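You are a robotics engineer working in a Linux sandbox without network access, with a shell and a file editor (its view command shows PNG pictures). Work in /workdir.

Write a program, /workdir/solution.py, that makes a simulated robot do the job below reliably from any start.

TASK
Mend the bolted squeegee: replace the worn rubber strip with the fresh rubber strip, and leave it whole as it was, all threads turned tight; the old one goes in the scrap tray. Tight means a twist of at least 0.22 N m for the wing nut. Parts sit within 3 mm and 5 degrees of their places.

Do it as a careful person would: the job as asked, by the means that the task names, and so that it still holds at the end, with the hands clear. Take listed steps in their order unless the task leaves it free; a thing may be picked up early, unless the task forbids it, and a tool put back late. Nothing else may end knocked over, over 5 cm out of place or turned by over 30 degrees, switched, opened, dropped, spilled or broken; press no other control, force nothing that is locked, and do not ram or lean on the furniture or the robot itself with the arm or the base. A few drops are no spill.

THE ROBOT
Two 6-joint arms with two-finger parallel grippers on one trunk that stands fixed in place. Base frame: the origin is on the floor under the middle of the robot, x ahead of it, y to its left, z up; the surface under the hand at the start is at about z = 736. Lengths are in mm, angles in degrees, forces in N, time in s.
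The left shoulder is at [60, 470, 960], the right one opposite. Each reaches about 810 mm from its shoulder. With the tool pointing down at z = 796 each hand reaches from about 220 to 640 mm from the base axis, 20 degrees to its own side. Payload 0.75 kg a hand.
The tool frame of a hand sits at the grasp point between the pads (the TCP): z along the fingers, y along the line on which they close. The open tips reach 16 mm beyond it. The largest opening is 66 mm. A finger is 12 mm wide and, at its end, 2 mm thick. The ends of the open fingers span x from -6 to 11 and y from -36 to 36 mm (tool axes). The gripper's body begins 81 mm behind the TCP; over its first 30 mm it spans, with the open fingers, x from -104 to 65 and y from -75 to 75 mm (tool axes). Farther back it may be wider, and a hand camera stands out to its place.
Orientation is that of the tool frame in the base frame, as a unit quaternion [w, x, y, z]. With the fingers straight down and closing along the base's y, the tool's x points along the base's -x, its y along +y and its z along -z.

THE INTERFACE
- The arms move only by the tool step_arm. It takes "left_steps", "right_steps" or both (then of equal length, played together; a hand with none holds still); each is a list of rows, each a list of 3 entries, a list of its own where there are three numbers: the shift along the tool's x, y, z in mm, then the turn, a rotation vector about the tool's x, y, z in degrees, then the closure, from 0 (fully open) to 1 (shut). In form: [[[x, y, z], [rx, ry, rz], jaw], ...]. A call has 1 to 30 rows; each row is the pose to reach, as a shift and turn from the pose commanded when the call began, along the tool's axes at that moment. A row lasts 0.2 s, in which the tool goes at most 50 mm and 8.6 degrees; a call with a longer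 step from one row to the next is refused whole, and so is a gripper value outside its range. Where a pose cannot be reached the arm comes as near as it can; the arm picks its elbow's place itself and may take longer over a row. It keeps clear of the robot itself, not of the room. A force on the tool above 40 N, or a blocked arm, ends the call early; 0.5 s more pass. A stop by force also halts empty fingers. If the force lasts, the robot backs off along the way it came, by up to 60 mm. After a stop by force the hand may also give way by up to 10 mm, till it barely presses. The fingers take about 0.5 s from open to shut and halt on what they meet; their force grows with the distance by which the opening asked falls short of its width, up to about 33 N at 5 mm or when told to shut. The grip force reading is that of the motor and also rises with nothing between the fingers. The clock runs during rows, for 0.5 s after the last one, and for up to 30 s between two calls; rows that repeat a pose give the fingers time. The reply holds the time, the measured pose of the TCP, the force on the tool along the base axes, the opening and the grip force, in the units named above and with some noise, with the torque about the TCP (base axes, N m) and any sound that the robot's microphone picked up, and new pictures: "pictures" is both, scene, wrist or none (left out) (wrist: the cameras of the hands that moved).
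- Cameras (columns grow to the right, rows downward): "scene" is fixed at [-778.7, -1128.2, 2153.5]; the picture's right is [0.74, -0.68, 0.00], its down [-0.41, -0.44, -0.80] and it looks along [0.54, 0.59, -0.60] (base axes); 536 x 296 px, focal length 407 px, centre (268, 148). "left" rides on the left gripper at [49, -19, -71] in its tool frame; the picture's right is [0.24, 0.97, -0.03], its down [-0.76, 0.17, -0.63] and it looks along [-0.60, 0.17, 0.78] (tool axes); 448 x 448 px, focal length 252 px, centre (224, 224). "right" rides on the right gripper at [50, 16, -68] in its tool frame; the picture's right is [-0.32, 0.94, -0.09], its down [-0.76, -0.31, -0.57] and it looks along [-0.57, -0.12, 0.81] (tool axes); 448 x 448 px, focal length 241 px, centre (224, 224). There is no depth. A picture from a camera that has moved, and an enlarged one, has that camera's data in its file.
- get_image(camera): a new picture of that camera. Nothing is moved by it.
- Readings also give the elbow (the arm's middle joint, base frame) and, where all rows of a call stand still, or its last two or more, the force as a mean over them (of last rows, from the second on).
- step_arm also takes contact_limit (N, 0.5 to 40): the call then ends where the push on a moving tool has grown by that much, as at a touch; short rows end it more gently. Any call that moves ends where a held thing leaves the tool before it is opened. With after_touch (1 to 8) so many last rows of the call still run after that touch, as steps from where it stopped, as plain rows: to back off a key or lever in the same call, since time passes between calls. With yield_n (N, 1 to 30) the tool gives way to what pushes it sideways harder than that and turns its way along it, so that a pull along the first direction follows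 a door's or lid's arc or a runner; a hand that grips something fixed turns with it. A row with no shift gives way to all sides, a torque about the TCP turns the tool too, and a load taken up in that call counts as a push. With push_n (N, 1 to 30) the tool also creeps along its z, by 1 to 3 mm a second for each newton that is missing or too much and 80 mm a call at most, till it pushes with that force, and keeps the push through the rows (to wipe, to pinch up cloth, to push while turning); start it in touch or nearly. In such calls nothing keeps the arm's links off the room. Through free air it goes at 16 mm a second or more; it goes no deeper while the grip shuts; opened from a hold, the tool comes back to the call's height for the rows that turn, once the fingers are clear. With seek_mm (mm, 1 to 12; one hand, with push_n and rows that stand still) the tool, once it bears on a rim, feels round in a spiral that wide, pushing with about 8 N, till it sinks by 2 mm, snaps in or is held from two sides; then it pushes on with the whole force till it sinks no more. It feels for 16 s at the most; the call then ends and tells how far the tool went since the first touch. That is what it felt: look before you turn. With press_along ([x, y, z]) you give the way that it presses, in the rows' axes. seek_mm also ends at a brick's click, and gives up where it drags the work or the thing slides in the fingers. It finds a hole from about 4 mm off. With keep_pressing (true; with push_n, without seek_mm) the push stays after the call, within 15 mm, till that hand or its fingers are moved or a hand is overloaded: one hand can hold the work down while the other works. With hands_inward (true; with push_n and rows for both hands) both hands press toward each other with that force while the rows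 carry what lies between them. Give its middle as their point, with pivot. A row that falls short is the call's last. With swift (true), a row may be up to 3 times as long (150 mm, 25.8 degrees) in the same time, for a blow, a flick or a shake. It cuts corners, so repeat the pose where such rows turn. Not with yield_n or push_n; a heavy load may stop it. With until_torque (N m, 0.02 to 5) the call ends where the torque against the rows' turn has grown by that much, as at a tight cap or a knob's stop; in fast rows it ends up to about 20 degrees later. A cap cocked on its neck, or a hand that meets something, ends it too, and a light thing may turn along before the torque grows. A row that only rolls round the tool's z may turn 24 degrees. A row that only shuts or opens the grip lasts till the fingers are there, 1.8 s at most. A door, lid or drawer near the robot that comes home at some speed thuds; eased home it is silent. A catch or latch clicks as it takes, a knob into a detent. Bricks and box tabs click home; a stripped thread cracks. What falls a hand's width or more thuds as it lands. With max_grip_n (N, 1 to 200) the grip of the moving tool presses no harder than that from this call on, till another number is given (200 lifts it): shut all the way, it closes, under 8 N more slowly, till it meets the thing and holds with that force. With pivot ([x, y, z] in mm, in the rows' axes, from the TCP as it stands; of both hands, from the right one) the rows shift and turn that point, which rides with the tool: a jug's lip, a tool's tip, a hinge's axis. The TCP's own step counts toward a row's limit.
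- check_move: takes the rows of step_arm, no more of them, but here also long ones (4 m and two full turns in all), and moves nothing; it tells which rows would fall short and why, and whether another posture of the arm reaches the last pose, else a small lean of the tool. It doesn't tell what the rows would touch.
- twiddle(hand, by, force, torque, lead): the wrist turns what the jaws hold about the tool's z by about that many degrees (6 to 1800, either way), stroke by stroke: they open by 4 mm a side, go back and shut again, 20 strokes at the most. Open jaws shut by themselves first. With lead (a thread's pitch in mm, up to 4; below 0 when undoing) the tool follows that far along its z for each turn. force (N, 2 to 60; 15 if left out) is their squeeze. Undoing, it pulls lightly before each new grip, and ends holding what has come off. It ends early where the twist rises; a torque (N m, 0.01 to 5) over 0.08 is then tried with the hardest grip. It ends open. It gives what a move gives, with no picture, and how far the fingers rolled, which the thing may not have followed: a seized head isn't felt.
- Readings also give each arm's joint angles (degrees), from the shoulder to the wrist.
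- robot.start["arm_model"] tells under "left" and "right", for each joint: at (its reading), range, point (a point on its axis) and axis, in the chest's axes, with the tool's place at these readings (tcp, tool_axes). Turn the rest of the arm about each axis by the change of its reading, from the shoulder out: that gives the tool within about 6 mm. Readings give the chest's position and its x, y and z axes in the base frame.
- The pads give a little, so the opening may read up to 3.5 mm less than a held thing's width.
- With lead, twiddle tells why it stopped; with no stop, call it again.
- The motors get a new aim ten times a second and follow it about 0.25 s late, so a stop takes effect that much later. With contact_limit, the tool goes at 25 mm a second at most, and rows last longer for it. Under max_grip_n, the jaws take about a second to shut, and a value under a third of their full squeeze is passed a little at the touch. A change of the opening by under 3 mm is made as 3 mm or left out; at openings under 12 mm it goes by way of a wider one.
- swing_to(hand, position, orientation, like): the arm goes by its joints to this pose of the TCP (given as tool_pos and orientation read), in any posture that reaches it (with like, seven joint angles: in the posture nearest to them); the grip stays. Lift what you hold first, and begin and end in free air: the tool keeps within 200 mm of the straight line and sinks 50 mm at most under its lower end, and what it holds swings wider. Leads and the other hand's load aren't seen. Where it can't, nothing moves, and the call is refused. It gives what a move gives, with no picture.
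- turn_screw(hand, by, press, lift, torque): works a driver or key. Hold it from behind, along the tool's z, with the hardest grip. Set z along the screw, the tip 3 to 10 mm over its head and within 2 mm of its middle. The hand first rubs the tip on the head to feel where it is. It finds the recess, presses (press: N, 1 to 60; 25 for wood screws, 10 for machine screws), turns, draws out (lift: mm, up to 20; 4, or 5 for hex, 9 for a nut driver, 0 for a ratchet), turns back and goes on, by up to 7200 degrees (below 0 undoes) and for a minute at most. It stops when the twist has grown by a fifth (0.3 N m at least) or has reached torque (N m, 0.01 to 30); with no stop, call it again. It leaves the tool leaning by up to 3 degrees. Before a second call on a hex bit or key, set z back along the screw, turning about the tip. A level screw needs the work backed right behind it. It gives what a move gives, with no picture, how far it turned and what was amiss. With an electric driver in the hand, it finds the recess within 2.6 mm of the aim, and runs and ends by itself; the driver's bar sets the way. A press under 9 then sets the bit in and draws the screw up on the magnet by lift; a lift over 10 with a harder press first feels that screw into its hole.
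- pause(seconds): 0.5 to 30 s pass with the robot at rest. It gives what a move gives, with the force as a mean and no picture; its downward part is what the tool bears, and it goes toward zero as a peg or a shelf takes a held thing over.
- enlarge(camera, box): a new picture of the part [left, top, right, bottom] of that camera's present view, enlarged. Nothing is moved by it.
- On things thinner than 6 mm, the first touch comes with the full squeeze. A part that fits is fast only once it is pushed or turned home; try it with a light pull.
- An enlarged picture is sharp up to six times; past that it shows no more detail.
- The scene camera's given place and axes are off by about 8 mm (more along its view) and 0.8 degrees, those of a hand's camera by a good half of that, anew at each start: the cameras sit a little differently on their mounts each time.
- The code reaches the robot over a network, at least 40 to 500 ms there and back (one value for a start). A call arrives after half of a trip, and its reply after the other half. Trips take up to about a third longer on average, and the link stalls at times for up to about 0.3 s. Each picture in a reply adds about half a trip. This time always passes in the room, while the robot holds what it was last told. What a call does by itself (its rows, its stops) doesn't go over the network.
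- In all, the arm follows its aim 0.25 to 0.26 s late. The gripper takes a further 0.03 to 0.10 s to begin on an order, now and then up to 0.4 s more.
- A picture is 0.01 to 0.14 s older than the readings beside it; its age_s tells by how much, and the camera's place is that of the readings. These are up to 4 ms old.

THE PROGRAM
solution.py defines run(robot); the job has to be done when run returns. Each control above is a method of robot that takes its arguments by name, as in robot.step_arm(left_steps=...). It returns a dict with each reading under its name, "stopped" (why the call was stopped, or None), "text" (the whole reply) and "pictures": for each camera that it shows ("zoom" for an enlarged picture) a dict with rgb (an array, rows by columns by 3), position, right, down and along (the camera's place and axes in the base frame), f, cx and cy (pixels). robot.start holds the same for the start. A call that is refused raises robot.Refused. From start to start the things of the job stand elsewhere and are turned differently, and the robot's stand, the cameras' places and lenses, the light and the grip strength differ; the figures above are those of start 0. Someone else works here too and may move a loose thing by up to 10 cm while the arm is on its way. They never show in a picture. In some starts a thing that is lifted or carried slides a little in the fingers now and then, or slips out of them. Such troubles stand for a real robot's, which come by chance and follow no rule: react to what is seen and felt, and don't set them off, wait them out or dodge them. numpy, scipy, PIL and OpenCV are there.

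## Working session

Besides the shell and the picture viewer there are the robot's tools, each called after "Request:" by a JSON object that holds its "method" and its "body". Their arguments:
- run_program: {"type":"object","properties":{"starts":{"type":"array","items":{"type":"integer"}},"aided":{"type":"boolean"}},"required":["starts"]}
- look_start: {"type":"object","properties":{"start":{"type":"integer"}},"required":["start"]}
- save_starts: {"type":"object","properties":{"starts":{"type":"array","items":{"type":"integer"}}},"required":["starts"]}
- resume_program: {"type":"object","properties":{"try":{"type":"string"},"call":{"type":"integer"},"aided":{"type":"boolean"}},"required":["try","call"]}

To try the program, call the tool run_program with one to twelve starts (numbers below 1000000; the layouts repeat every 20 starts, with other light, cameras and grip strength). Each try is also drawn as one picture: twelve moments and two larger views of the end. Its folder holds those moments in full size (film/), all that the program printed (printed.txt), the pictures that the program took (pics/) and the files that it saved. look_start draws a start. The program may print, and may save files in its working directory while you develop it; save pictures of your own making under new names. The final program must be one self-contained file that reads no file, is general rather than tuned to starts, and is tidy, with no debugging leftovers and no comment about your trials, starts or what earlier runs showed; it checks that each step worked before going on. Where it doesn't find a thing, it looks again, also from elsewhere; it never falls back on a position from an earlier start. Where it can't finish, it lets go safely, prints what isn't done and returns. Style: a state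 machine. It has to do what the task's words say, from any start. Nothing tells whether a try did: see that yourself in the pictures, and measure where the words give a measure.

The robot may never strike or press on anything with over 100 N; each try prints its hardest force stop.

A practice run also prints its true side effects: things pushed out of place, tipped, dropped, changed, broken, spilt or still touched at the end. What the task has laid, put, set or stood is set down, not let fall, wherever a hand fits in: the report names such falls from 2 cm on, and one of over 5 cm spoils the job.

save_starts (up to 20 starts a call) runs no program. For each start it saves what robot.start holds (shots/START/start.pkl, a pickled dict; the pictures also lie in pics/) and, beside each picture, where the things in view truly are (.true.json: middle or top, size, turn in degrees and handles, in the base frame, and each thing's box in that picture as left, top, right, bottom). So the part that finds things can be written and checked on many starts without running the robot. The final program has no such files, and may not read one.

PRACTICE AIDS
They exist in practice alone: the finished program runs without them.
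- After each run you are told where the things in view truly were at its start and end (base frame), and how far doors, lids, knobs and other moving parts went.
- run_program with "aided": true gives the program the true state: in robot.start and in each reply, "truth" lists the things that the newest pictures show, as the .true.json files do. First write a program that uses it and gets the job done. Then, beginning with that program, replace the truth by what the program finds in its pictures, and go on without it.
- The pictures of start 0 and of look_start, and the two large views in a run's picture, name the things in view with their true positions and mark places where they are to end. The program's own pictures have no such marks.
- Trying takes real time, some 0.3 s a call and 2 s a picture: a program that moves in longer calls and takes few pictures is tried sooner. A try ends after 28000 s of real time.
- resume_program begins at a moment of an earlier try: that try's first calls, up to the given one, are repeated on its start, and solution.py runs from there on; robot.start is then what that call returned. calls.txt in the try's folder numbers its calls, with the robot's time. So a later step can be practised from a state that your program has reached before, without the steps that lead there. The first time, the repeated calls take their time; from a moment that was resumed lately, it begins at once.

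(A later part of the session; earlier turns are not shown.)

```bash
cd /workdir; cat src/5_job.py
```

```text
# --------------------------------------------------------------------- job

CRUISE = 100.                    # height of a travelling TCP over the table
ASIDE = -36.                     # shift at which a held part leaves the squeegee in view
LEAN, NUT_LEAN = 28., 45.        # how far the tool may lean near the table, and when it stands a nut up
STEADY, HOLD_DOWN = 4., 9.       # N that keep the squeegee from turning with a nut
SEATING = 16.                    # N that push a strip or the bar down the studs
SNUG, TIGHT = .06, .4            # N m; the latter with a margin over the .22 asked for
WING_SLACK = 33.                 # turn from square at which fingers on a nut's hub meet a wing
LADEN = 5.                       # sag of an arm that bears the squeegee
BINDING = 16.                    # droop of a strip's end that is caught on its stud
STRAY = 25., 15.                 # shift and turn at which the squeegee is put back
SETBACKS = 30                    # how many are borne before giving up

# Places over a thing, each with a yaw, from which it is surveyed.
HANDLE_STATIONS = ((10, 0, 150), 0), ((0, -60, 100), 0), ((0, -30, 100), -70), ((0, 60, 100), -70), ((0, 60, 100), 20)
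STRIP_STATIONS = ((0, 0, 110), 0), ((-12, 40, 70), -80)
TRAY_STATIONS = ((-40, 0, 170), 0), ((-40, 0, 100), 0), ((0, 60, 120), -80), ((0, -60, 120), 80), ((0, -30, 90), 90)


class Job:
    """The state machine. Each state is a method that does one step, checks it and returns the next state."""

    def __init__(self, robot):
        self.left, self.right = Arm(robot, "left"), Arm(robot, "right")
        self.scene = Scene()
        self.part = self.home = None
        self.setbacks, self.hold_down = 0, HOLD_DOWN

    # ---- looking

    def observe(self, thing, arm):
        """Looks at a thing, and once more, closer, if it doesn't show."""
        view = arm.look()
        if not self.scene.track(thing, view) and not self.scene.track(thing, arm.zoom(view, thing.pose[:3, 3], 160)):
            thing.lost = True
            raise Setback(f"the {thing.name} is not where it was")
        return view

    def sights(self, arm, thing, stations):
        """Finds a thing, and looks at it from stations over it, each given as a place and a yaw."""
        self.find(thing, arm)
        for place, yaw in stations:
            ahead = frame(thing.pose[:3, 3], (0, 0, wrap(heading(thing.pose), 180)))
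            arm.move(arm.in_reach(over(ahead, place, yaw)))
            if not arm.camera_found:
                arm.find_camera()
            view = arm.look()
            if not self.scene.track_roughly(thing, view, thing.pose):
                raise Setback(f"the {thing.name} is not where it was")
            yield thing, arm.angles, view, thing.pose

    def true_up(self, arm, sights, tolerance):
        """Corrects the arm's posture by the sights, and gives the size of the things in them, as a factor."""
        offsets, factor, poses, left_over = calibrate(arm, sights)
        if not arm.camera_found or left_over > tolerance * (1 + self.setbacks / 6):
            raise Setback(f"the views of the {arm.side} camera do not agree")
        arm.correct(offsets)
        for thing, pose in poses.items():
            thing.put(pose)
        return factor

    def find(self, thing, arm, near=None):
        """Looks for a thing from one place after another, beginning near a given thing or where it was last."""
        scene, side = self.scene, np.sign(arm.points[0, 1])
        height = 120 if thing in scene.nuts else 240
        first = thing.pose[:2, 3] if thing.known else near.pose[:2, 3] if near else np.array([400, 180 * side])
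        shifts = sorted(product(np.arange(-240, 241, height), repeat=2), key=lambda shift: norm(shift) - .1 * side * shift[1])
        for (x, y), yaw in product(shifts, (0, 60 * side)):
            place = first + (.7 * x, y)
            if 150 < place[0] < 620 and -150 < side * place[1] < 720:
                self.travel(arm, arm.in_reach(over(up(scene.table), (np.clip(place[0], 270, 480), place[1], height), yaw, 20)))
                last = thing.local
                if scene.search(thing, arm.look(), place, 1.15 * height) and (not thing.astray or self.look_closely(thing, arm)):
                    thing.lost = False
                    return
                thing.local = last
        raise Setback(f"the {thing.name} is nowhere to be seen")

    def find_again(self, thing):
        """Finds a lost thing: on the studs if it was there, or else wherever it has got to."""
        scene, arm = self.scene, self.arm_for(thing)
        if thing not in scene.parts:
            self.find(thing, arm, scene.fresh if thing is scene.board else None)
            return
        if thing.carrier is scene.handle:
            self.find(scene.handle, arm)
            if self.look_closely(thing, arm):
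                thing.lost = False
                return
        thing.attach(None)
        thing.astray = True
        scene.bend(thing, RESTING / 2)
        before = thing.pose
        self.find(thing, arm)
        if thing is scene.bar and thing.pose[:3, 1] @ before[:3, 1] < 0:
            thing.put(thing.pose @ spin(180))
        if norm(error(thing.pose, scene.handle.pose @ frame(thing.seat))[:2]) < 40:
            scene.track(scene.handle, arm.look())
        seated = self.on_studs(thing, thing.seat[2] + 9)
        if seated or thing is scene.worn and self.in_tray(thing):
            thing.attach(scene.handle if seated else scene.tray)
            thing.astray = False

    def look_closely(self, part, arm):
        """Whether the part shows from close above it, from one side or another."""
        for yaw in (0, -60, 60):
            self.travel(arm, arm.in_reach(over(up(75), part.pose[:3, 3], yaw)))
            if self.scene.track(part, arm.look()):
                return True
        return False

    def in_tray(self, part):
        return norm(apply(inv(self.scene.tray.pose) @ part.pose, part.shape[0].middle) - (0, 0, TRAY_FLOOR)) < 22

    def on_studs(self, part, height):
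        """Whether the part sits straight on its studs, no higher than this."""
        local = inv(self.scene.handle.pose) @ part.pose
        straight = tilt(local) < 8 if part in self.scene.nuts else tilt(local) < 12 and abs(wrap(heading(local), 180)) < 3
        return straight and norm(local[:2, 3] - part.seat[:2]) < 3.5 and local[2, 3] < height

    # ---- moving and holding

    def arm_for(self, thing):
        scene = self.scene
        far = thing is scene.worn and thing.carrier is not scene.handle and thing.pose[1, 3] < 0
        return self.right if far or thing is scene.tray else self.left

    def held(self, arm):
        return next((part for part in self.scene.parts if part.carrier is arm), None)

    def shortfall(self, thing, margin=0.):
        """The shift that a thing needs for the hand to work on it."""
        scene = self.scene
        places = [(-48, 0, 0)] + [nut.seat for nut in scene.nuts] if thing is scene.handle else [thing.hold]
        return max((self.arm_for(thing).shortfall(place, margin) for place in apply(thing.pose, places)), key=norm)

    def strayed(self):
        """Whether the squeegee is out of reach, or has crept or turned away from where it is worked on."""
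        miss = error(self.scene.handle.pose, self.home)
        return self.shortfall(self.scene.handle).any() or norm(miss[:2]) > STRAY[0] or abs(miss[5]) > STRAY[1]

    def travel(self, arm, goal):
        """Goes up, across and down to the goal."""
        cruise = self.scene.table + CRUISE
        if norm(error(arm.pose, goal)[:2]) > 12:
            if arm.pose[2, 3] < cruise - 10:
                arm.rise(cruise - arm.pose[2, 3], 15)
            if goal[2, 3] < cruise - 10:
                arm.move(up(cruise - goal[2, 3]) @ goal)
        arm.move(goal, 25 if goal[2, 3] > cruise - 10 else 12)

    def withdraw(self, arm):
        self.travel(arm, over(up(self.scene.table), (300, .9 * arm.points[0, 1], 250)))

    def grasp(self, part):
        """The tool's pose for taking a part."""
        pose = part.pose if part.leans else level(part.pose)
        return steepened(over(pose, part.hold + (0, 0, TIPS), part.yaw), apply(pose, part.hold), LEAN)

    def straddle(self, arm, thing, goal, opening):
        """Brings the open fingers round a thing, looking on the way. goal() is the tool's pose by the latest look."""
        arm.opening = min(opening, OPEN)
        self.travel(arm, up(30) @ goal())
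        self.observe(thing, arm)
        arm.move(up(20) @ goal(), 8)
        arm.move(goal(), 6)
        self.observe(thing, arm)
        arm.settle(goal(), across=.7, yaw=1.)

    @staticmethod
    def close(arm, width):
        arm.grip(0)
        if not -6 < arm.gap - width < 2.5:
            raise Setback(f"the fingers shut on {arm.gap:.0f} mm, not on {width:.0f} mm")

    def tool_for(self, pose):
        """Where the tool stands when the held part has this pose."""
        return pose @ inv(self.part.local)

    def tool_for_setting(self, pose):
        """Likewise, but where the tool would lean too far, the part is left on an edge from which it sinks into the pose."""
        tool, footprint = self.tool_for(pose), apply(pose, self.part.shape[0].points * (1, 1, 0))
        return steepened(tool, footprint[np.argmax(footprint @ tool[:3, 2])], NUT_LEAN if self.part in self.scene.nuts else LEAN)

    def lift_off(self):
        """Lifts the gripped part off the studs. Where it binds, it goes back down a little and tries again."""
        scene, arm, part, handle = self.scene, self.left, self.part, self.scene.handle
        start, before, strip = arm.pose, level(handle.pose), part in scene.strips
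        step, wiggle = (.3, 4) if strip else (1, 1.5) if part is scene.bar else (2, 0)
        on_stud = before[2, 3] + STUD_TOP * scene.scale - part.pose[2, 3]
        clear = on_stud + (15 if strip else 10)
        part.attach(arm)
        scene.bend(part, HANGING)
        # A strip that is held by its bend leans, so that the drooping end does not bind on its stud.
        tip = part.pose @ frame((0, 100 * scene.scale, 0))
        leaning = tip @ frame(turn=(-3.5 * np.sign(part.hold[1]), 0, 0)) @ inv(tip) @ start
        height, retries = 0., 3 * strip
        while retries >= 0:
            height = min(height + 6, clear) if strip else clear
            arm.move(up(height) @ leaning, step, wiggle)
            view, sag = arm.look(), leaning[2, 3] + height - arm.pose[2, 3]
            free = scene.stands(view, part.pose) and (max(scene.droops(part, view)) <= BINDING if strip else sag < LADEN)
            if free and height == clear:
                # A part that still hangs on the studs would take the squeegee aside with it.
                arm.move(frame(ASIDE * (start if part in scene.nuts else before)[:3, 0]) @ arm.pose, 5)
                free = scene.stands(arm.look(), handle.pose)
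                if not free:
                    arm.move(up(height) @ leaning, 5)
            if not free:
                height, retries = max(min(height - 9, on_stud - 9), 0), retries - 1
                arm.move(up(height) @ leaning, 1, wiggle / 2)
            elif height == clear:
                return
        arm.move(start, 1, wiggle / 2)
        handle.put(before)
        scene.seat(part)
        part.lost = True
        raise Setback(f"the {part.name} binds on the studs")

    def work_in(self):
        """Bears on the held part and rocks it, so that it finds the studs."""
        self.left.press(STEADY)
        for angle in (2, -4, 4, -2):
            self.left.roll(angle)

    def lower(self, goal):
        """Lowers the held part down the studs in short steps, till it is at the goal, sticks, or shifts in the fingers."""
        arm, gap, stalls = self.left, self.left.gap, 0
        while arm.pose[2, 3] > goal[2, 3] + 2 and stalls < 2 and abs(arm.gap - gap) < 1:
            height = arm.pose[2, 3] - goal[2, 3]
            arm.move(up(max(height - 3.5, 0)) @ goal, .5, 2.)
            if arm.pose[2, 3] - goal[2, 3] > height - .7:
                stalls += 1
                self.work_in()

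    def is_on(self, height):
        """Whether the held part is seen to be on the studs, no higher than this."""
        scene, arm, part = self.scene, self.left, self.part
        view, droops = arm.look(), [0]
        if part in scene.strips:
            droops = scene.droops(part, view)
            scene.bend(part, np.mean(droops))
        if not scene.track(part, view):
            return False
        scene.track(scene.handle, view)
        return self.on_studs(part, height) and min(droops) > -7

    # ---- turning nuts

    def facing(self, place, way):
        """The tool's pose at a place, looking across the bar, with room for a half turn: way is 1 to screw on, -1 to undo."""
        arm = self.left
        square = arm.handier(over(np.eye(4), place, heading(self.scene.handle.pose)), 90 * way)
        wrist = way * np.clip(way * arm.wrist(square) + (0, 35, -35)[self.setbacks % 3], 25, 150)
        return square @ spin(arm.wrist(square) - wrist)

    def face_nut(self, way):
        """Straddles the nut to turn it this way, and gives the wrist's angle."""
        arm, nut = self.left, self.part
        facing = self.facing(self.grasp(nut)[:3, 3], way)
        self.straddle(arm, nut, lambda: frame(self.grasp(nut)[:3, 3], rotvec(facing)), nut.width + 12)
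        return arm.wrist(facing)

    def stroke(self, way, wrist):
        """Takes the nut by its wing tips and turns it to half a turn from the given wrist angle. Tells whether it is snug.

        The squeegee creeps toward the axis of each stroke, so that is set a little toward its home.
        """
        arm, nut = self.left, self.part
        homeward = (apply(self.home, nut.seat) - nut.pose[:3, 3]) * (1, 1, 0)
        grasp = frame(homeward / max(8, norm(homeward))) @ self.grasp(nut)
        phase = heading(inv(arm.pose) @ grasp)
        arm.settle(grasp @ spin(-phase), across=1., height=1.8, lean=1.5, yaw=5.)
        lead_in = way * ((way * phase + 15) % 180 - 15)
        if abs(lead_in) > 3:
            arm.roll(lead_in)
        self.close(arm, nut.width)
        arm.press(STEADY)
        snug = arm.roll(arm.angles[5] - wrist + 180 * way, until_torque=SNUG)
        arm.press(0)
        return snug

    def swing_back(self, wrist):
        """Opens, turns back and gives the nut's height over its seat."""
        arm, nut = self.left, self.part
        arm.grip(nut.width + 12)
        arm.roll(arm.angles[5] - wrist)
        self.observe(nut, arm)
        return nut.local[2, 3] - nut.seat[2]

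    def wrench(self, way, twist):
        """Twists the straddled nut by its hub and the root of a wing, and holds the squeegee down through it.

        Tells whether the nut withstood the twist. That counts only where the fingers kept their place on the hub,
        since fingertips that rub on the bar add to the twist. A squeegee that turns along is next held down harder.
< truncated lines 297-410 >
...er.
        sideways = part not in self.scene.nuts and abs(unit(shift) @ arm.pose[:3, 1]) > .55
        arm.grip(part.width + 3 if sideways else 0)
        part.lost = True
        slide = frame(unit(shift) * min(norm(shift) + 6, 45))
        arm.move(slide @ arm.pose, 5)
        part.put(slide @ part.pose)
        arm.grip(part.width + 12)
        arm.rise(40)
        part.lost = False
        self.observe(part, arm)
        if norm(self.shortfall(part)) >= norm(shift):
            raise Setback(f"the {part.name} has come no nearer")
        return self.choose

    def unscrew(self):
        """Turns a nut up till it rises no more, and lifts it off."""
        scene, arm, nut = self.scene, self.left, self.part
        nut.astray, nut.fast, nut.twist = False, False, 0.
        rise = PITCH * scene.scale / 2
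        wrist = self.face_nut(-1)
        heights = [nut.local[2, 3] - nut.seat[2]]
        for _ in range(28):
            if self.stroke(-1, wrist):
                self.swing_back(wrist)
                self.wrench(-1, 2.4 * TIGHT)
                heights = []
                if self.strayed():
                    raise Setback("the squeegee turns along with the wing nut")
            elif len(heights) > 3 and heights[-1] > 3 and np.polyfit(range(4), heights[-4:], 1)[0] < .4 * rise:
                nut.thread = np.mean(heights[-2:])
                nut.put(frame(nut.pose[:3, 3] * (0, 0, 1) + arm.pose[:3, 3] * (1, 1, 0), (0, 0, heading(arm.pose))))
                self.lift_off()
                return self.choose
            heights.append(self.swing_back(wrist))
        raise Setback("the wing nut does not come up its stud")

    def pick(self):
        """Takes up a part, with the wrist turned so that it can also set it on the studs."""
        scene, part = self.scene, self.part
        arm = self.arm_for(part)

        def strain(turn):
            grasp = self.grasp(part) @ spin(turn)
            seated = self.left.in_reach(level(scene.handle.pose) @ frame(part.seat) @ inv(part.pose) @ grasp)
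            return max(abs(arm.wrist(grasp)), abs(arm.wrist(seated)) if part in (scene.fresh, scene.bar) else 0)

        part.hold[1] = 0
        if part is scene.worn and part.carrier is scene.handle:
            # A short strip comes off the studs best when held by its bend, a long one by its middle.
            by_bend = scene.scale + (0, .02, -.02)[part.tries % 3] < SHORT
            part.hold[1] = (BENDS[0] - 2.5) * scene.scale * by_bend
        elif part.astray and part.carrier is None and part not in scene.nuts:
            part.hold[1] = min((0, 20, -20, 40, -40), key=lambda y: scene.crowding(part, y) + abs(y) / 10)
        part.tries += 1
        offset = spin(min((0, 180), key=strain)) @ frame((0 if part in scene.nuts else -PAD[0], 0, 0))
        self.straddle(arm, part, lambda: self.grasp(part) @ offset, part.width + 14)
        self.close(arm, part.width)
        if part.carrier is scene.handle:
            self.lift_off()
        else:
            part.attach(arm)
            scene.bend(part, HANGING)
            arm.rise(25, 4)
        part.astray = part is not scene.worn and part.hold[1] != 0
        if part in scene.strips:
            view = arm.look()
            scene.find_bend(part, view)
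            scene.face(part, view)
        self.observe(part, arm)
        return self.choose

    def pick_tipped(self):
        """Takes up a part that has tipped over: a nut by its wing tips, down at the ground, a flat part by its faces."""
        scene, part = self.scene, self.part
        arm, nut = self.arm_for(part), part in scene.nuts

        def goal(choice):
            if not nut:
                place = apply(part.pose, part.hold * (1, 0, 1) + (0, 25, 0))
                return over(up(TIPS), place, heading(part.pose @ spin(90)) + choice) @ frame((-PAD[0], 0, 0))
            tips = apply(part.pose, (0, 0, 17 * scene.scale))
            tips[2] = min(apply(part.pose, solid.points)[:, 2].min() for solid in part.shape) + 2.5
            return over(np.eye(4), tips, heading(part.pose @ frame(turn=(0, -90, 0))), choice) @ up(-TIPS)

        part.tries, part.astray = part.tries + 1, True
        choice = min((LEAN, LEAN / 2, 0, -LEAN / 2) if nut else (0, 180), key=lambda c: arm.strain(goal(c)) - 3 * c * nut)
        self.straddle(arm, part, lambda: goal(choice), part.width + 12)
        if nut:
            arm.press(STEADY)
        self.close(arm, part.width if nut else 9 * scene.scale)
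        if not nut:
            upright = -np.degrees(np.arctan(part.pose[2, 2] / part.pose[2, 0]))
            part.put(part.pose @ frame(part.hold, (0, upright, 0)) @ frame(-part.hold))
        part.attach(arm)
        scene.bend(part, FLAT)
        arm.rise(45, 5)
        scene.track(part, arm.look())
        return self.choose

    def park(self):
        """Sets the held part down on its spot on the parts board."""
        scene, arm, part = self.scene, self.left, self.part

        def goal(turn):
            return self.tool_for_setting(level(scene.board.pose) @ frame(part.spot, (0, 0, turn)))

        turn = min((0, 180), key=lambda turn: arm.strain(goal(turn)))
        above = over(up(140), scene.board.pose[:3, 3], heading(goal(turn)) + 180)
        self.travel(arm, arm.in_reach(above @ frame((30, 0, 0))))
        self.observe(scene.board, arm)
        self.travel(arm, up(25) @ goal(turn))
        scene.track(part, arm.look())
        arm.move(up(10) @ goal(turn), 8)
        arm.move(up(-.5) @ goal(turn), 2)
        part.attach(None)
        part.lost = part.astray = False
        scene.bend(part, RESTING)
        arm.grip(part.width + 10)
        arm.rise(30)
        self.observe(part, arm)
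        return self.choose

    def hand_over(self):
        """Holds the worn strip on edge between the arms, where the right hand takes it beside the left."""
        scene, left, right, worn = self.scene, self.left, self.right, self.part
        right.rest()
        right.grip(OPEN)
        right.move(over(up(scene.table), (300, -330, 250)))
        place = (350, 0, scene.table + 180)
        offer = left.handier(frame(place, (90, 0, 0)))
        self.travel(left, frame((0, 120, 0)) @ over(np.eye(4), place, heading(left.pose) + 180))
        left.move(frame((0, 120, 0)) @ offer)
        left.move(offer)
        scene.bend(worn, FLAT)
        self.observe(worn, left)
        taken_at = apply(inv(worn.local), PAD)[1]
        hold = frame((worn.hold[0], taken_at - 28 * np.sign(taken_at), 10 * scene.scale - TIPS), (0, 0, 90))
        hold = inv(worn.pose) @ right.handier(worn.pose @ hold) @ frame((-PAD[0], 0, 0))
        right.move(worn.pose @ hold @ up(-120))
        for distance in (70, 25):
            right.move(worn.pose @ hold @ up(-distance))
            if not scene.track_roughly(worn, right.look(), worn.pose):
                raise Setback("the right hand does not see the worn strip")
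        right.move(worn.pose @ hold @ up(-15), 8)
        right.move(worn.pose @ hold, 5)
        right.settle(worn.pose @ hold, 1.2, 1.2, 1.5, 1.5)
        self.close(right, worn.width)
        worn.attach(right)
        left.grip(OPEN)
        left.move(left.pose @ up(-120))
        self.withdraw(left)
        return self.scrap

    def scrap(self):
        """Lays the worn strip in the tray."""
        scene, arm, worn = self.scene, self.right, self.part
        upside_down = worn.local[2, 2] > 0

        def goal(turn):
            lying = frame((0, 0, TRAY_FLOOR + 7), (0, 0, turn)) @ frame(turn=(0, 180 * upside_down, 0))
            return self.tool_for_setting(level(scene.tray.pose) @ lying @ frame(-worn.shape[0].middle))

        turn = min((0, 180), key=lambda turn: arm.strain(goal(turn)))
        # Held crosswise, the strip leaves both ends of the tray in view.
        crosswise = over(level(scene.tray.pose), (0, 0, 130))
        arm.move(arm.handier(arm.in_reach(crosswise), arm.wrist(arm.in_reach(goal(turn))) / 2))
        scene.bend(worn, -HANGING if upside_down else HANGING)
        scene.track(worn, self.observe(scene.tray, arm))
        arm.move(arm.in_reach(up(80) @ goal(turn)))
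        arm.move(up(38) @ goal(turn), 8)
        arm.move(goal(turn), 5)
        worn.attach(None)
        worn.put(worn.turned((180 * upside_down, 0, 0)))
        worn.lost, worn.astray = False, True
        scene.bend(worn, FLAT)
        arm.grip(worn.width + 7)
        arm.rise(90)
        self.observe(worn, arm)
        if not self.in_tray(worn):
            raise Setback("the worn strip does not lie in the tray")
        worn.attach(scene.tray)
        worn.astray = False
        self.withdraw(arm)
        return self.choose

    def fit_on(self):
        """Lowers the held part over the studs. A nut is also given its first turn."""
        scene, arm, part = self.scene, self.left, self.part
        nut, turn = part in scene.nuts, 0.
        part.fast, part.twist = False, 0.
        top, bottom = STUD_TOP * scene.scale, part.seat[2] + part.thread

        def goal(height, aside=0.):
            return self.tool_for(level(scene.handle.pose) @ frame((aside, part.seat[1], height), (0, 0, turn)))

        if nut:
            turn = error(goal(top), self.facing(goal(top)[:3, 3], 1))[5]
        self.travel(arm, goal(top + 18, 0 if nut else ASIDE))
        self.observe(part, arm)
        self.observe(scene.handle, arm)
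        if tilt(part.local) < 172:
            part.astray = True
            raise Setback(f"the {part.name} has turned in the fingers")
        arm.move(goal(top + 10), 8)
        for height in (8, 4):
            arm.settle(goal(top + height), across=.6, yaw=.4)
            scene.track(scene.handle, self.observe(part, arm))
        arm.dip(goal(top))
        if nut:
            self.work_in()
            if part.pose[2, 3] < scene.handle.pose[2, 3] + top - 1.5:
                arm.roll(175, until_torque=2 * SNUG)
            arm.press(0)
        else:
            self.lower(goal(top - 10))
        if abs(arm.gap - part.width) > 6:
            part.attach(None)
            part.lost = True
            raise Setback(f"the {part.name} has twisted out of the fingers")
        if not self.is_on(top - 2):
            self.lift_off()
            raise Setback(f"the {part.name} does not go onto the studs")
        if not nut:
            self.lower(goal(bottom))
        scene.seat(part)
        arm.grip(part.width + 12)
        arm.rise(40)
        return self.choose

    def press_home(self):
        """Presses the strip or the bar down round each stud, till it is felt to lie flat there."""
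        scene, arm, part = self.scene, self.left, self.part
        top = (NUT_SEAT if part is scene.bar else BAR_SEAT) * scene.scale
        arm.grip(14)
        for _ in range(3):
            proud = []
            for nut in scene.nuts:
                goal = over(level(scene.handle.pose), (0, nut.seat[1], top + TIPS), part.yaw)
                goal = arm.handier(goal, arm.angles[5]) @ frame((-PAD[0], 0, 0))
                arm.move(up(35) @ goal)
                arm.move(up(2) @ goal, 4)
                arm.press(SEATING)
                proud.append(arm.pose[2, 3] - goal[2, 3])
                arm.move(up(35) @ goal, 10)
            if max(np.abs(proud)) < 4:
                self.observe(part, arm)
                part.fast = True
                return self.choose
        part.lost = part.astray = True
        raise Setback(f"the {part.name} does not lie flat on the studs")

    def screw_on(self):
        """Runs a nut down by its wings till it is snug."""
        nut, fall = self.part, PITCH * self.scene.scale / 2
        wrist = self.face_nut(1)
        heights = [nut.local[2, 3] - nut.seat[2]]
        while not self.stroke(1, wrist):
            heights.append(self.swing_back(wrist))
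            if len(heights) > 6 and np.mean(heights[-7:-5]) - np.mean(heights[-2:]) < 2 * fall:
                nut.astray = True
                raise Setback("the wing nut does not run down its stud")
        if self.swing_back(wrist) > max(nut.thread - 2.5, 2):
            nut.astray = True
            raise Setback("the wing nut jams on its stud")
        nut.twist = TIGHT
        return self.choose

    def tighten(self):
        """Tightens the snug nut. Where that fails, the margin is cut for the next time."""
        nut = self.part
        self.face_nut(1)
        nut.fast = self.wrench(1, nut.twist)
        if not nut.fast:
            nut.twist = max(.95 * nut.twist, .8 * TIGHT)
            raise Setback("the wing nut is not yet tight")
        return self.choose

    def inspect(self):
        """Looks the mended squeegee over, and takes the hand away."""
        scene, arm = self.scene, self.left
        self.travel(arm, arm.in_reach(over(level(scene.handle.pose), (0, 0, 130))))
        self.observe(scene.handle, arm)
        self.withdraw(arm)
        print("Done: the fresh strip is clamped, the wing nuts are tight and the worn strip is in the scrap tray.")

    def recover(self):
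        """Notes what the hands still hold, and gets them clear of the work and of each other."""
        for arm in (self.right, self.left):
            arm.rest()
            part = self.held(arm)
            if part and abs(arm.gap - part.width) > 6:
                part.lost = True
                if arm.gap < 2.5:
                    part.attach(None)
            if not self.held(arm):
                arm.grip(max(arm.opening, self.scene.worn.width + 8))
            if arm.pose[2, 2] > -.5:
                arm.move(arm.pose @ up(-60))
                self.withdraw(arm)
            elif arm is self.right and not self.held(arm):
                self.withdraw(arm)
            else:
                arm.rise(max(0., self.scene.table + CRUISE - arm.pose[2, 3]))
        return self.choose

    def give_up(self):
        """Sets down what is held, takes the hands away and tells what is not done."""
        for arm, set_down in ((self.right, self.scrap), (self.left, self.park)):
            self.part = self.held(arm)
            with suppress(Setback, arm.robot.Refused):
                if self.part:
                    set_down()
            with suppress(Setback, arm.robot.Refused):
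                if self.held(arm):
                    arm.rise(self.scene.table + 65 - arm.pose[2, 3], 5)
            with suppress(Setback, arm.robot.Refused):
                arm.grip(OPEN)
                self.withdraw(arm)
        for part in self.scene.parts:
            if not self.done(part):
                print(f"Not done: the {part.name} is not", "in the scrap tray." if part is self.scene.worn else "fast in its place.")


def run(robot):
    job = Job(robot)
    state = job.survey
    while state:
        try:
            state = state()
        except (Setback, robot.Refused) as trouble:
            print(f"Setback in {state.__name__}: {trouble}")
            job.setbacks += 1
            state = job.recover if job.setbacks <= SETBACKS else job.give_up
```

```bash
cd /workdir; sed -n 292,415p src/5_job.py
```

```text
    def wrench(self, way, twist):
        """Twists the straddled nut by its hub and the root of a wing, and holds the squeegee down through it.

        Tells whether the nut withstood the twist. That counts only where the fingers kept their place on the hub,
        since fingertips that rub on the bar add to the twist. A squeegee that turns along is next held down harder.
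        """
        arm, nut = self.left, self.part
        grasp = arm.handier(self.grasp(nut) @ spin(90 + WING_SLACK * way), 30 * way)
        arm.roll(arm.angles[5] - arm.wrist(grasp))
        arm.settle(grasp @ frame((-2, 0, 1)), across=.8, height=.7, lean=1.5, yaw=3.)
        self.close(arm, HUB_WIDTH * self.scene.scale + 2)
        height, before = arm.pose[2, 3], self.scene.handle.pose
        arm.press(self.hold_down)
        firm = arm.roll(45 * way, 3, until_torque=twist)
        sunk = height - arm.pose[2, 3]
        arm.press(0)
        arm.grip(nut.width + 12)
        arm.rise(sunk + 3, 2)
        self.observe(nut, arm)
        if sunk > 2.5:
            self.hold_down = max(self.hold_down - 2, STEADY)
        elif way * error(self.scene.handle.pose, before)[5] > 10:
            self.hold_down = min(self.hold_down + 3, 2 * HOLD_DOWN)
        return firm and sunk <= 2.5

    # ---- states

    def survey(self):
        """Finds the squeegee and the fresh strip, and from several views their size and the left arm's true posture."""
        scene, arm = self.scene, self.left
        self.withdraw(self.right)
        sights = [*self.sights(arm, scene.handle, HANDLE_STATIONS), *self.sights(arm, scene.fresh, STRIP_STATIONS)]
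        scene.resize(self.true_up(arm, sights, 1.8))
        scene.table, scene.board.lost = scene.handle.pose[2, 3], True
        self.home = frame(self.shortfall(scene.handle, 20)) @ level(scene.handle.pose)
        scene.face(scene.fresh, self.observe(scene.fresh, arm))
        return self.choose

    def survey_tray(self):
        """Finds the scrap tray, and from several views of it the right arm's true posture."""
        scene, arm, tray = self.scene, self.right, self.scene.tray
        sights = scene.find_length(list(self.sights(arm, tray, TRAY_STATIONS)))
        tray.shape = moved(tray.shape, scale=self.true_up(arm, sights, 4.))
        self.withdraw(arm)
        return self.choose

    def choose(self):
        """Picks the next step from where the parts are."""
        scene, handle = self.scene, self.scene.handle
        if self.setbacks >= SETBACKS:
            return self.give_up
        for arm, survey in ((self.left, self.survey), (self.right, self.survey_tray)):
            if not arm.offsets.any():
                return survey
        for thing in scene.things:
            if thing.lost and not isinstance(thing.carrier, Arm):
                self.find_again(thing)
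                if not self.held(self.right) and self.arm_for(thing) is self.right:
                    self.withdraw(self.right)
        dismantling = scene.worn.carrier is handle
        if dismantling:
            due = next(part for part in reversed(scene.parts) if part.carrier is handle)
        else:
            due = next((part for part in scene.parts if not self.done(part)), None)
        self.part = self.held(self.right) or self.held(self.left) or next((part for part in scene.parts if part.astray), due)

        if self.part is None:
            return self.inspect
        if self.part.carrier is self.right:
            return self.scrap
        if self.part.carrier is self.left:
            if self.part is not due or self.part.lost or self.part.astray or norm(self.shortfall(handle)) > 15:
                return self.park
            return self.hand_over if due is scene.worn else self.fit_on
        if tilt(self.part.pose) > (42, 25)[self.part.tries % 2]:
            return self.pick_tipped
        if self.strayed() and not (self.part.astray and self.part.carrier is None):
            return self.slide_home
        if self.part.carrier is not handle:
            return self.draw_near if self.shortfall(self.part).any() else self.pick
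        if dismantling or self.part.astray:
            return self.unscrew if self.part in scene.nuts else self.pick
        if self.part in scene.nuts:
            return self.tighten if self.part.twist else self.screw_on
        return self.press_home

    def done(self, part):
        if part is self.scene.worn:
            return part.carrier is self.scene.tray
        return part.carrier is self.scene.handle and part.fast

    def slide_home(self):
        """Takes the squeegee by an end of its grip and slides it to where it is worked on."""
        scene, arm, handle = self.scene, self.left, self.scene.handle
        grasps = [over(np.eye(4), np.multiply((60.2, 55 * end, 32), scene.scale), -90 * end, -15) for end in (1, -1)]
        grasp = min(grasps, key=lambda grasp: max(arm.strain(pose @ grasp) for pose in (level(handle.pose), self.home)))
        width = 31.5 * scene.scale
        self.straddle(arm, handle, lambda: level(handle.pose) @ grasp, width + 15)
        self.close(arm, width)
        handle.lost = True
        arm.move(self.home @ grasp, 4)
        handle.put(level(arm.pose @ inv(grasp)))
        arm.grip(width + 12)
        arm.rise(40)
        handle.lost = False
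        self.observe(handle, arm)
        if self.strayed():
            raise Setback("the squeegee has not come along")
        return self.choose

    def draw_near(self):
        """Slides a loose part, with the tool leaning toward it, till the upright tool reaches it."""
        part = self.part
        arm, shift = self.arm_for(part), self.shortfall(part)
        tips = frame(apply(part.pose, part.hold))
        lean = frame(turn=np.cross((0, 0, 1), unit(shift)) * min(1 + norm(shift) / 2, 25))
        grasp = inv(level(part.pose)) @ arm.handier(up(-3) @ tips @ lean @ inv(tips) @ self.grasp(part))
        self.straddle(arm, part, lambda: level(part.pose) @ grasp, part.width + 15)
        # A flat part would roll over in a grip that leans sideways, so it is pushed by one finger.
        sideways = part not in self.scene.nuts and abs(unit(shift) @ arm.pose[:3, 1]) > .55
        arm.grip(part.width + 3 if sideways else 0)
        part.lost = True
        slide = frame(unit(shift) * min(norm(shift) + 6, 45))
        arm.move(slide @ arm.pose, 5)
```

```bash
cd /workdir; cat src/4_scene.py
```

```text
# ------------------------------------------------------------------- scene

TABLE_HEIGHT = 736.                      # until it has been measured

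# How far a guess may be off (along and about the thing's axes), and how far edges are sought (pixels).
SEARCHED = (25, 25, 30, 4, 4, 6), (14, 9, 6, 4, 3)
FALLEN = (6, 6, 6, 10, 10, 10), (12, 9, 6, 4, 3, 3)
ROUGH = (15, 15, 12, 2, 2, 6), (30, 20, 12, 7, 4, 3)
NEAR = (3, 3, 2, .5, .5, 3), (16, 10, 6, 4, 3)
SPUN = (1.5, 1.5, 1.5, .5, .5, 12), (9, 6, 4, 3)
HELD = (2, 2, 2, 3, 3, 3), (10, 6, 4, 3)
PLAY = (1, 1, .01, .01, .01, .01), (14, 9, 6, 4, 3)
GRIPPED = (1, 1, .5, 2, 3, 3), (10, 6, 4, 3)

# How parts lie that have tipped over: a nut on one wing or both or cocked on a stud, a flat part against something or on edge.
ON_SIDE = [frame((0, 0, 7.1), (0, 90, 0)) @ spin(roll) for roll in (-18, 18)] + \
    [frame((0, 0, height), (0, lean, 0)) for height, lean in ((12.3, 121), (20, 60), (26, 38))]
ON_EDGE = [frame((0, 0, 10 - roll / 7), (0, roll, 0)) for roll in (-85, -55, -30, 30, 55, 85)]


class Thing:
    """Something that lies loose, or rides on a carrier: another thing or a hand.

    sure is the share of its outline that has to show. bulk stands for it while other things are looked at.
    """

    def __init__(self, name, shape, sure, bulk=None):
        self.name, self.shape, self.sure, self.bulk = name, shape, sure, bulk
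        self.carrier = self.local = None
        self.lost = self.astray = False

    @property
    def pose(self):
        return self.local if self.carrier is None else self.carrier.pose @ self.local

    @property
    def leans(self):
        return tilt(self.pose) > 8

    @property
    def known(self):
        return self.local is not None and getattr(self.carrier, "known", True)

    def turned(self, turn):
        """Its pose after a turn about its middle."""
        middle = self.shape[0].middle
        return self.pose @ frame(middle, turn) @ frame(-middle)

    def put(self, pose):
        self.local = pose if self.carrier is None else inv(self.carrier.pose) @ pose

    def attach(self, carrier):
        pose = self.pose
        self.carrier = carrier
        self.put(pose)


class Part(Thing):
    """A part of the squeegee: its seat there, its spot on the board, and where the fingertips take it."""

    def __init__(self, name, shape, sure, seat, spot, hold, yaw, width, bulk=None):
        super().__init__(name, shape, sure, bulk)
        self.seat, self.spot, self.hold = np.array([seat, spot, hold], float)
        self.yaw, self.width = yaw, width
        self.thread, self.twist, self.tries = 0., 0., 0
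        self.fast = False


class Scene:
    """Where the things are, as far as the cameras have shown it."""

    def __init__(self):
        def strip(name, stuff, droop, x):
            shape = strip_shape(stuff, self.bend_at, (droop, droop))
            return Part(name, shape, .55, (0, 0, STRIP_SEAT), (x, 0, REST_TOP), (-12, 0, 3), 90, 48)

        self.scale, self.table, self.bend_at = 1., TABLE_HEIGHT, BENDS[0]
        self.handle = Thing("squeegee", handle_shape(), .55)
        self.board = Thing("parts board", board_shape(), .4)
        self.tray = Thing("scrap tray", tray_shape(TRAY_TOP), .45, tray_shape(TRAY_FLOOR))
        self.worn, self.fresh = strip("worn strip", WORN, FLAT, 127), strip("fresh strip", FRESH, RESTING, -93)
        self.bar = Part("clamp bar", bar_shape(), .45, (0, 0, BAR_SEAT), (-30, 0, REST_TOP), (0, 0, 2.8), 90, 24)
        self.nuts = [Part("wing nut", nut_shape(), .45, (0, y, NUT_SEAT), (70, 1.15 * y, BOARD_TOP), (0, 0, 8.5), 0,
                          WING_SPAN, nut_room()) for y in STUDS]
        self.strips = [self.worn, self.fresh]
        self.parts = [*self.strips, self.bar, *self.nuts]
        self.things = [self.handle, self.board, self.tray, *self.parts]
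        for part in (self.worn, self.bar, *self.nuts):
            self.seat(part)

    def resize(self, factor):
        self.scale *= factor
        for thing in (self.handle, self.board, *self.parts):
            thing.shape = moved(thing.shape, scale=factor)
            thing.bulk = thing.bulk and moved(thing.bulk, scale=factor)
        for part in self.parts:
            part.seat, part.spot, part.hold, part.width = (size * factor for size in (part.seat, part.spot, part.hold, part.width))
            if part.carrier is self.handle:
                self.seat(part)

    def bend(self, part, droop):
        """Lets a strip's ends droop, but for one whose bend is between the fingers."""
        if part in self.strips:
            taken_at = apply(inv(part.local), PAD)[1] / self.scale if isinstance(part.carrier, Arm) else 0
            droops = [droop * (taken_at * side < self.bend_at - 7) for side in (-1, 1)]
            part.shape = moved(strip_shape(part.shape[0].stuff, self.bend_at, droops), scale=self.scale)

    def find_bend(self, part, view):
        """Sees where a strip bends as it hangs in the hand."""
        def share(bend_at):
            self.bend_at = bend_at
            self.bend(part, HANGING)
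            return fit([view], part.shape, part.pose, HELD[0], self.others(part), HELD[1])[1]

        self.bend_at = max(BENDS, key=share)
        self.bend(part, HANGING)

    def droops(self, part, view):
        """How far each end of a held strip is bent down."""
        def share(droop, side):
            solids = moved(strip_shape(part.shape[0].stuff, self.bend_at, (droop, droop)), scale=self.scale)
            for solid in solids:
                solid.traced = solid.middle[1] * side > 10
            return fit([view], solids, part.pose, (1, .7, .7, .3, 3, 2), self.others(part), (5, 4, 3))[1]

        return [max(range(-15, 31, 3), key=lambda droop: share(droop, side) - abs(droop) / 500) for side in (-1, 1)]

    def find_length(self, sights):
        """Sees how long the tray is for its width, and gives its sights anew."""
        def refit(length):
            self.tray.shape = tray_shape(TRAY_TOP, length)
            return [fit([view], self.tray.shape, pose, ROUGH[0]) for _, _, view, pose in sights]

        length = max(np.arange(220, 266, 2.5), key=lambda length: sum(share for _, share in refit(length)))
        return [(*sight[:3], pose) for sight, (pose, _) in zip(sights, refit(length))]

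    def seat(self, part):
        part.carrier, part.local = self.handle, frame(part.seat + (0, 0, part.thread))
        self.bend(part, FLAT)

    def whole(self, thing):
        """The thing's shape together with all that rides on it."""
        return thing.shape + [solid for part in self.parts if part.carrier is thing
                              for solid in moved(part.bulk or part.shape, part.local)]

    def others(self, thing):
        return [(other.bulk or other.shape, other.pose) for other in self.things
                if other.known and not other.lost and thing not in (other, other.carrier)]

    def crowding(self, part, y):
        """How far other things stand above fingertips that take a flat part this far from its middle."""
        tips = apply(part.pose, [part.hold * (1, 0, 1) + (side * (part.width / 2 + out), y + along, 0)
                                 for side, out, along in product((-1, 1), (2, 5, 8), range(-8, 9, 4))])
        eye = tips.mean(0) + (0, 0, 3000)
        depth = cast([(shape, frame(-eye) @ pose) for shape, pose in self.others(part)], unit(tips - eye))[0]
        return max(0, *(norm(tips - eye, axis=1) - depth))

    def locate(self, thing, view, guesses, doubt, margin=0., favour=0.):
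        """Updates the thing's pose if the view shows it near one of the guesses; gives how well it does, or 0."""
        pose, share = best_fit([view], self.whole(thing), guesses, doubt[0], self.others(thing), doubt[1], favour=favour)
        if share < thing.sure + margin:
            return 0.
        thing.put(pose)
        return share

    def track(self, thing, view):
        """Finds the thing about where it was."""
        if isinstance(thing.carrier, Arm):
            return self.track_held(thing, view)
        if self.handle in (thing, thing.carrier):
            return self.track_handle(view, thing.pose) and (thing not in self.nuts or self.track_nut(thing, view))
        if thing.leans:
            return self.track_leaning(thing, view)
        if thing in self.nuts:
            return self.track_nut(thing, view)
        if thing in self.parts:
            return self.locate(thing, view, [level(thing.pose)], NEAR)
        return self.track_roughly(thing, view, level(thing.pose))

    def track_leaning(self, thing, view, margin=0.):
        return self.locate(thing, view, [thing.turned((0, angle, 0)) for angle in (0, -12, 12)], FALLEN, margin, .03)

    def track_roughly(self, thing, view, guess):
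        shifted = [frame(view.eye[:3, :2] @ shift) @ guess for shift in product((0, -16, 16), repeat=2)]
        return self.locate(thing, view, shifted[:1], ROUGH, .2) or self.locate(thing, view, shifted, ROUGH)

    def track_handle(self, view, pivot):
        """The squeegee can turn about the part that is worked on, or be nudged."""
        before, pivot = level(self.handle.pose), level(pivot)
        turned = [pivot @ spin(angle) @ inv(pivot) @ before for angle in sorted(range(-42, 43, 7), key=abs)]
        nudged = [before @ spin(way) @ frame((9, 0, 0), (0, 0, -way)) for way in range(0, 360, 60)]
        return self.locate(self.handle, view, [before], NEAR, .17) or \
            self.locate(self.handle, view, turned + nudged, NEAR, favour=.12)

    def stands(self, view, pivot):
        """Whether the squeegee still stands flat on the table, rather than lifted, dragged or tipped over its back edge."""
        before, edge = level(self.handle.pose), frame((76 * self.scale, 0, 0))
        tipped = [before @ edge @ frame(turn=(0, angle, 0)) @ inv(edge) for angle in (4, 8, 12)]
        pose, share = best_fit([view], self.whole(self.handle), tipped, HELD[0], self.others(self.handle), HELD[1])
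        flat = self.track_handle(view, pivot) > (max(share - .1, 0) if tilt(pose) > 2.5 else 0)
        shift = error(before, self.handle.pose)
        if flat and abs(shift[2]) < 2.7 and norm(shift[:2]) < 15:
            return True
        self.handle.put(before)
        return False

    def track_held(self, part, view):
        """A part can slide along the pads and turn between them."""
        slides = [part.carrier.pose @ frame((x, 0, TIPS), (0, turn, 0)) @ up(-TIPS) @ part.local
                  for turn, x in product((0, -15, 15), (0, -6, 6, -12, 12))]
        return self.locate(part, view, slides[:5], GRIPPED if part in self.nuts else HELD, .72 - part.sure, .06) or \
            self.locate(part, view, slides, FALLEN, favour=.06)

    def track_nut(self, nut, view):
        share = self.locate(nut, view, [level(nut.pose) @ spin(angle) for angle in range(-80, 81, 20)], SPUN)
        if share and nut.carrier is self.handle:
            aside = frame((*(nut.local[:2, 3] - nut.seat[:2]), 0))
            self.handle.local, nut.local = self.handle.local @ aside, inv(aside) @ nut.local
        return share

    def stud_offset(self, nut, view):
        """How far the held nut's stud is from where the squeegee's outline puts it, as the strip and the bar have play."""
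        guess = level(self.handle.pose) @ frame(nut.seat * (1, 1, 0))
        others = [(part.shape, part.pose) for part in (self.fresh, self.bar, nut)]
        pose, share = fit([view], moved([stud_shape()], scale=self.scale), guess, PLAY[0], others, PLAY[1])
        return (inv(guess) @ pose)[:3, 3] * (share > .4)

    def search(self, thing, view, place, span):
        """Finds the thing anywhere within span of a place. A fallen part may lie on other things or have tipped over."""
        def guesses(postures):
            return [guess for posture in postures
                    for guess in view.search(self.whole(thing), ground @ posture, self.others(thing), span, span / 70)]

        ground = frame((*place, self.table + (BOARD_TOP if thing in self.parts else 0)))
        fallen = thing.astray
        upright = guesses([up(0), up(12), up(24)] if fallen else [up(0)])
        if fallen:
            upright.append(self.handle.pose @ frame(thing.seat))
        if thing is self.board:
            upright.append(level(self.fresh.pose) @ frame(-self.fresh.spot))
        if not self.locate(thing, view, upright, FALLEN if fallen else SEARCHED, .15):
            tipped = fallen and self.locate(thing, view, guesses(ON_SIDE if thing in self.nuts else ON_EDGE), FALLEN)
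            if not tipped or not self.track_leaning(thing, view, .1):
                return 0.
        return self.face(thing, view)

    def face(self, thing, view):
        """Sees which way round a thing is. On a strip only the holes show it, so it takes a close view to be sure."""
        return self.locate(thing, view, [thing.pose, thing.turned((0, 0, 180))], HELD)


def calibrate(arm, sights):
    """Joint offsets and a size factor that make all sights of each standing thing agree, and what is left over.

    A sight is (thing, joint readings, view, the thing's pose by that view).
    """
    things = list(dict.fromkeys(sight[0] for sight in sights))

    def pose_of(thing, unknowns):
        x, y, z, yaw = unknowns[7:].reshape(-1, 4)[things.index(thing)]
        return level(thing.pose) @ frame((x, y, z), (0, 0, yaw))

    def misses(unknowns):
        found = []
        for thing, angles, view, pose in sights:
            seen = inv(view.eye) @ pose
            seen[:3, 3] *= 1 + unknowns[6] / 100
            miss = error(arm.forward(angles + unknowns[:6])[0] @ arm.camera @ seen, pose_of(thing, unknowns))
            found.append(miss / (.5, .5, .5, .3, .3, .25))
        return np.r_[unknowns[:7] / (.3, .5, .7, 1, 1.2, 3, 8), np.ravel(found)]

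    result = least_squares(misses, np.zeros(7 + 4 * len(things)), loss="soft_l1")
    return result.x[:6], 1 + result.x[6] / 100, {thing: pose_of(thing, result.x) for thing in things}, result.fun[7:].std()
```

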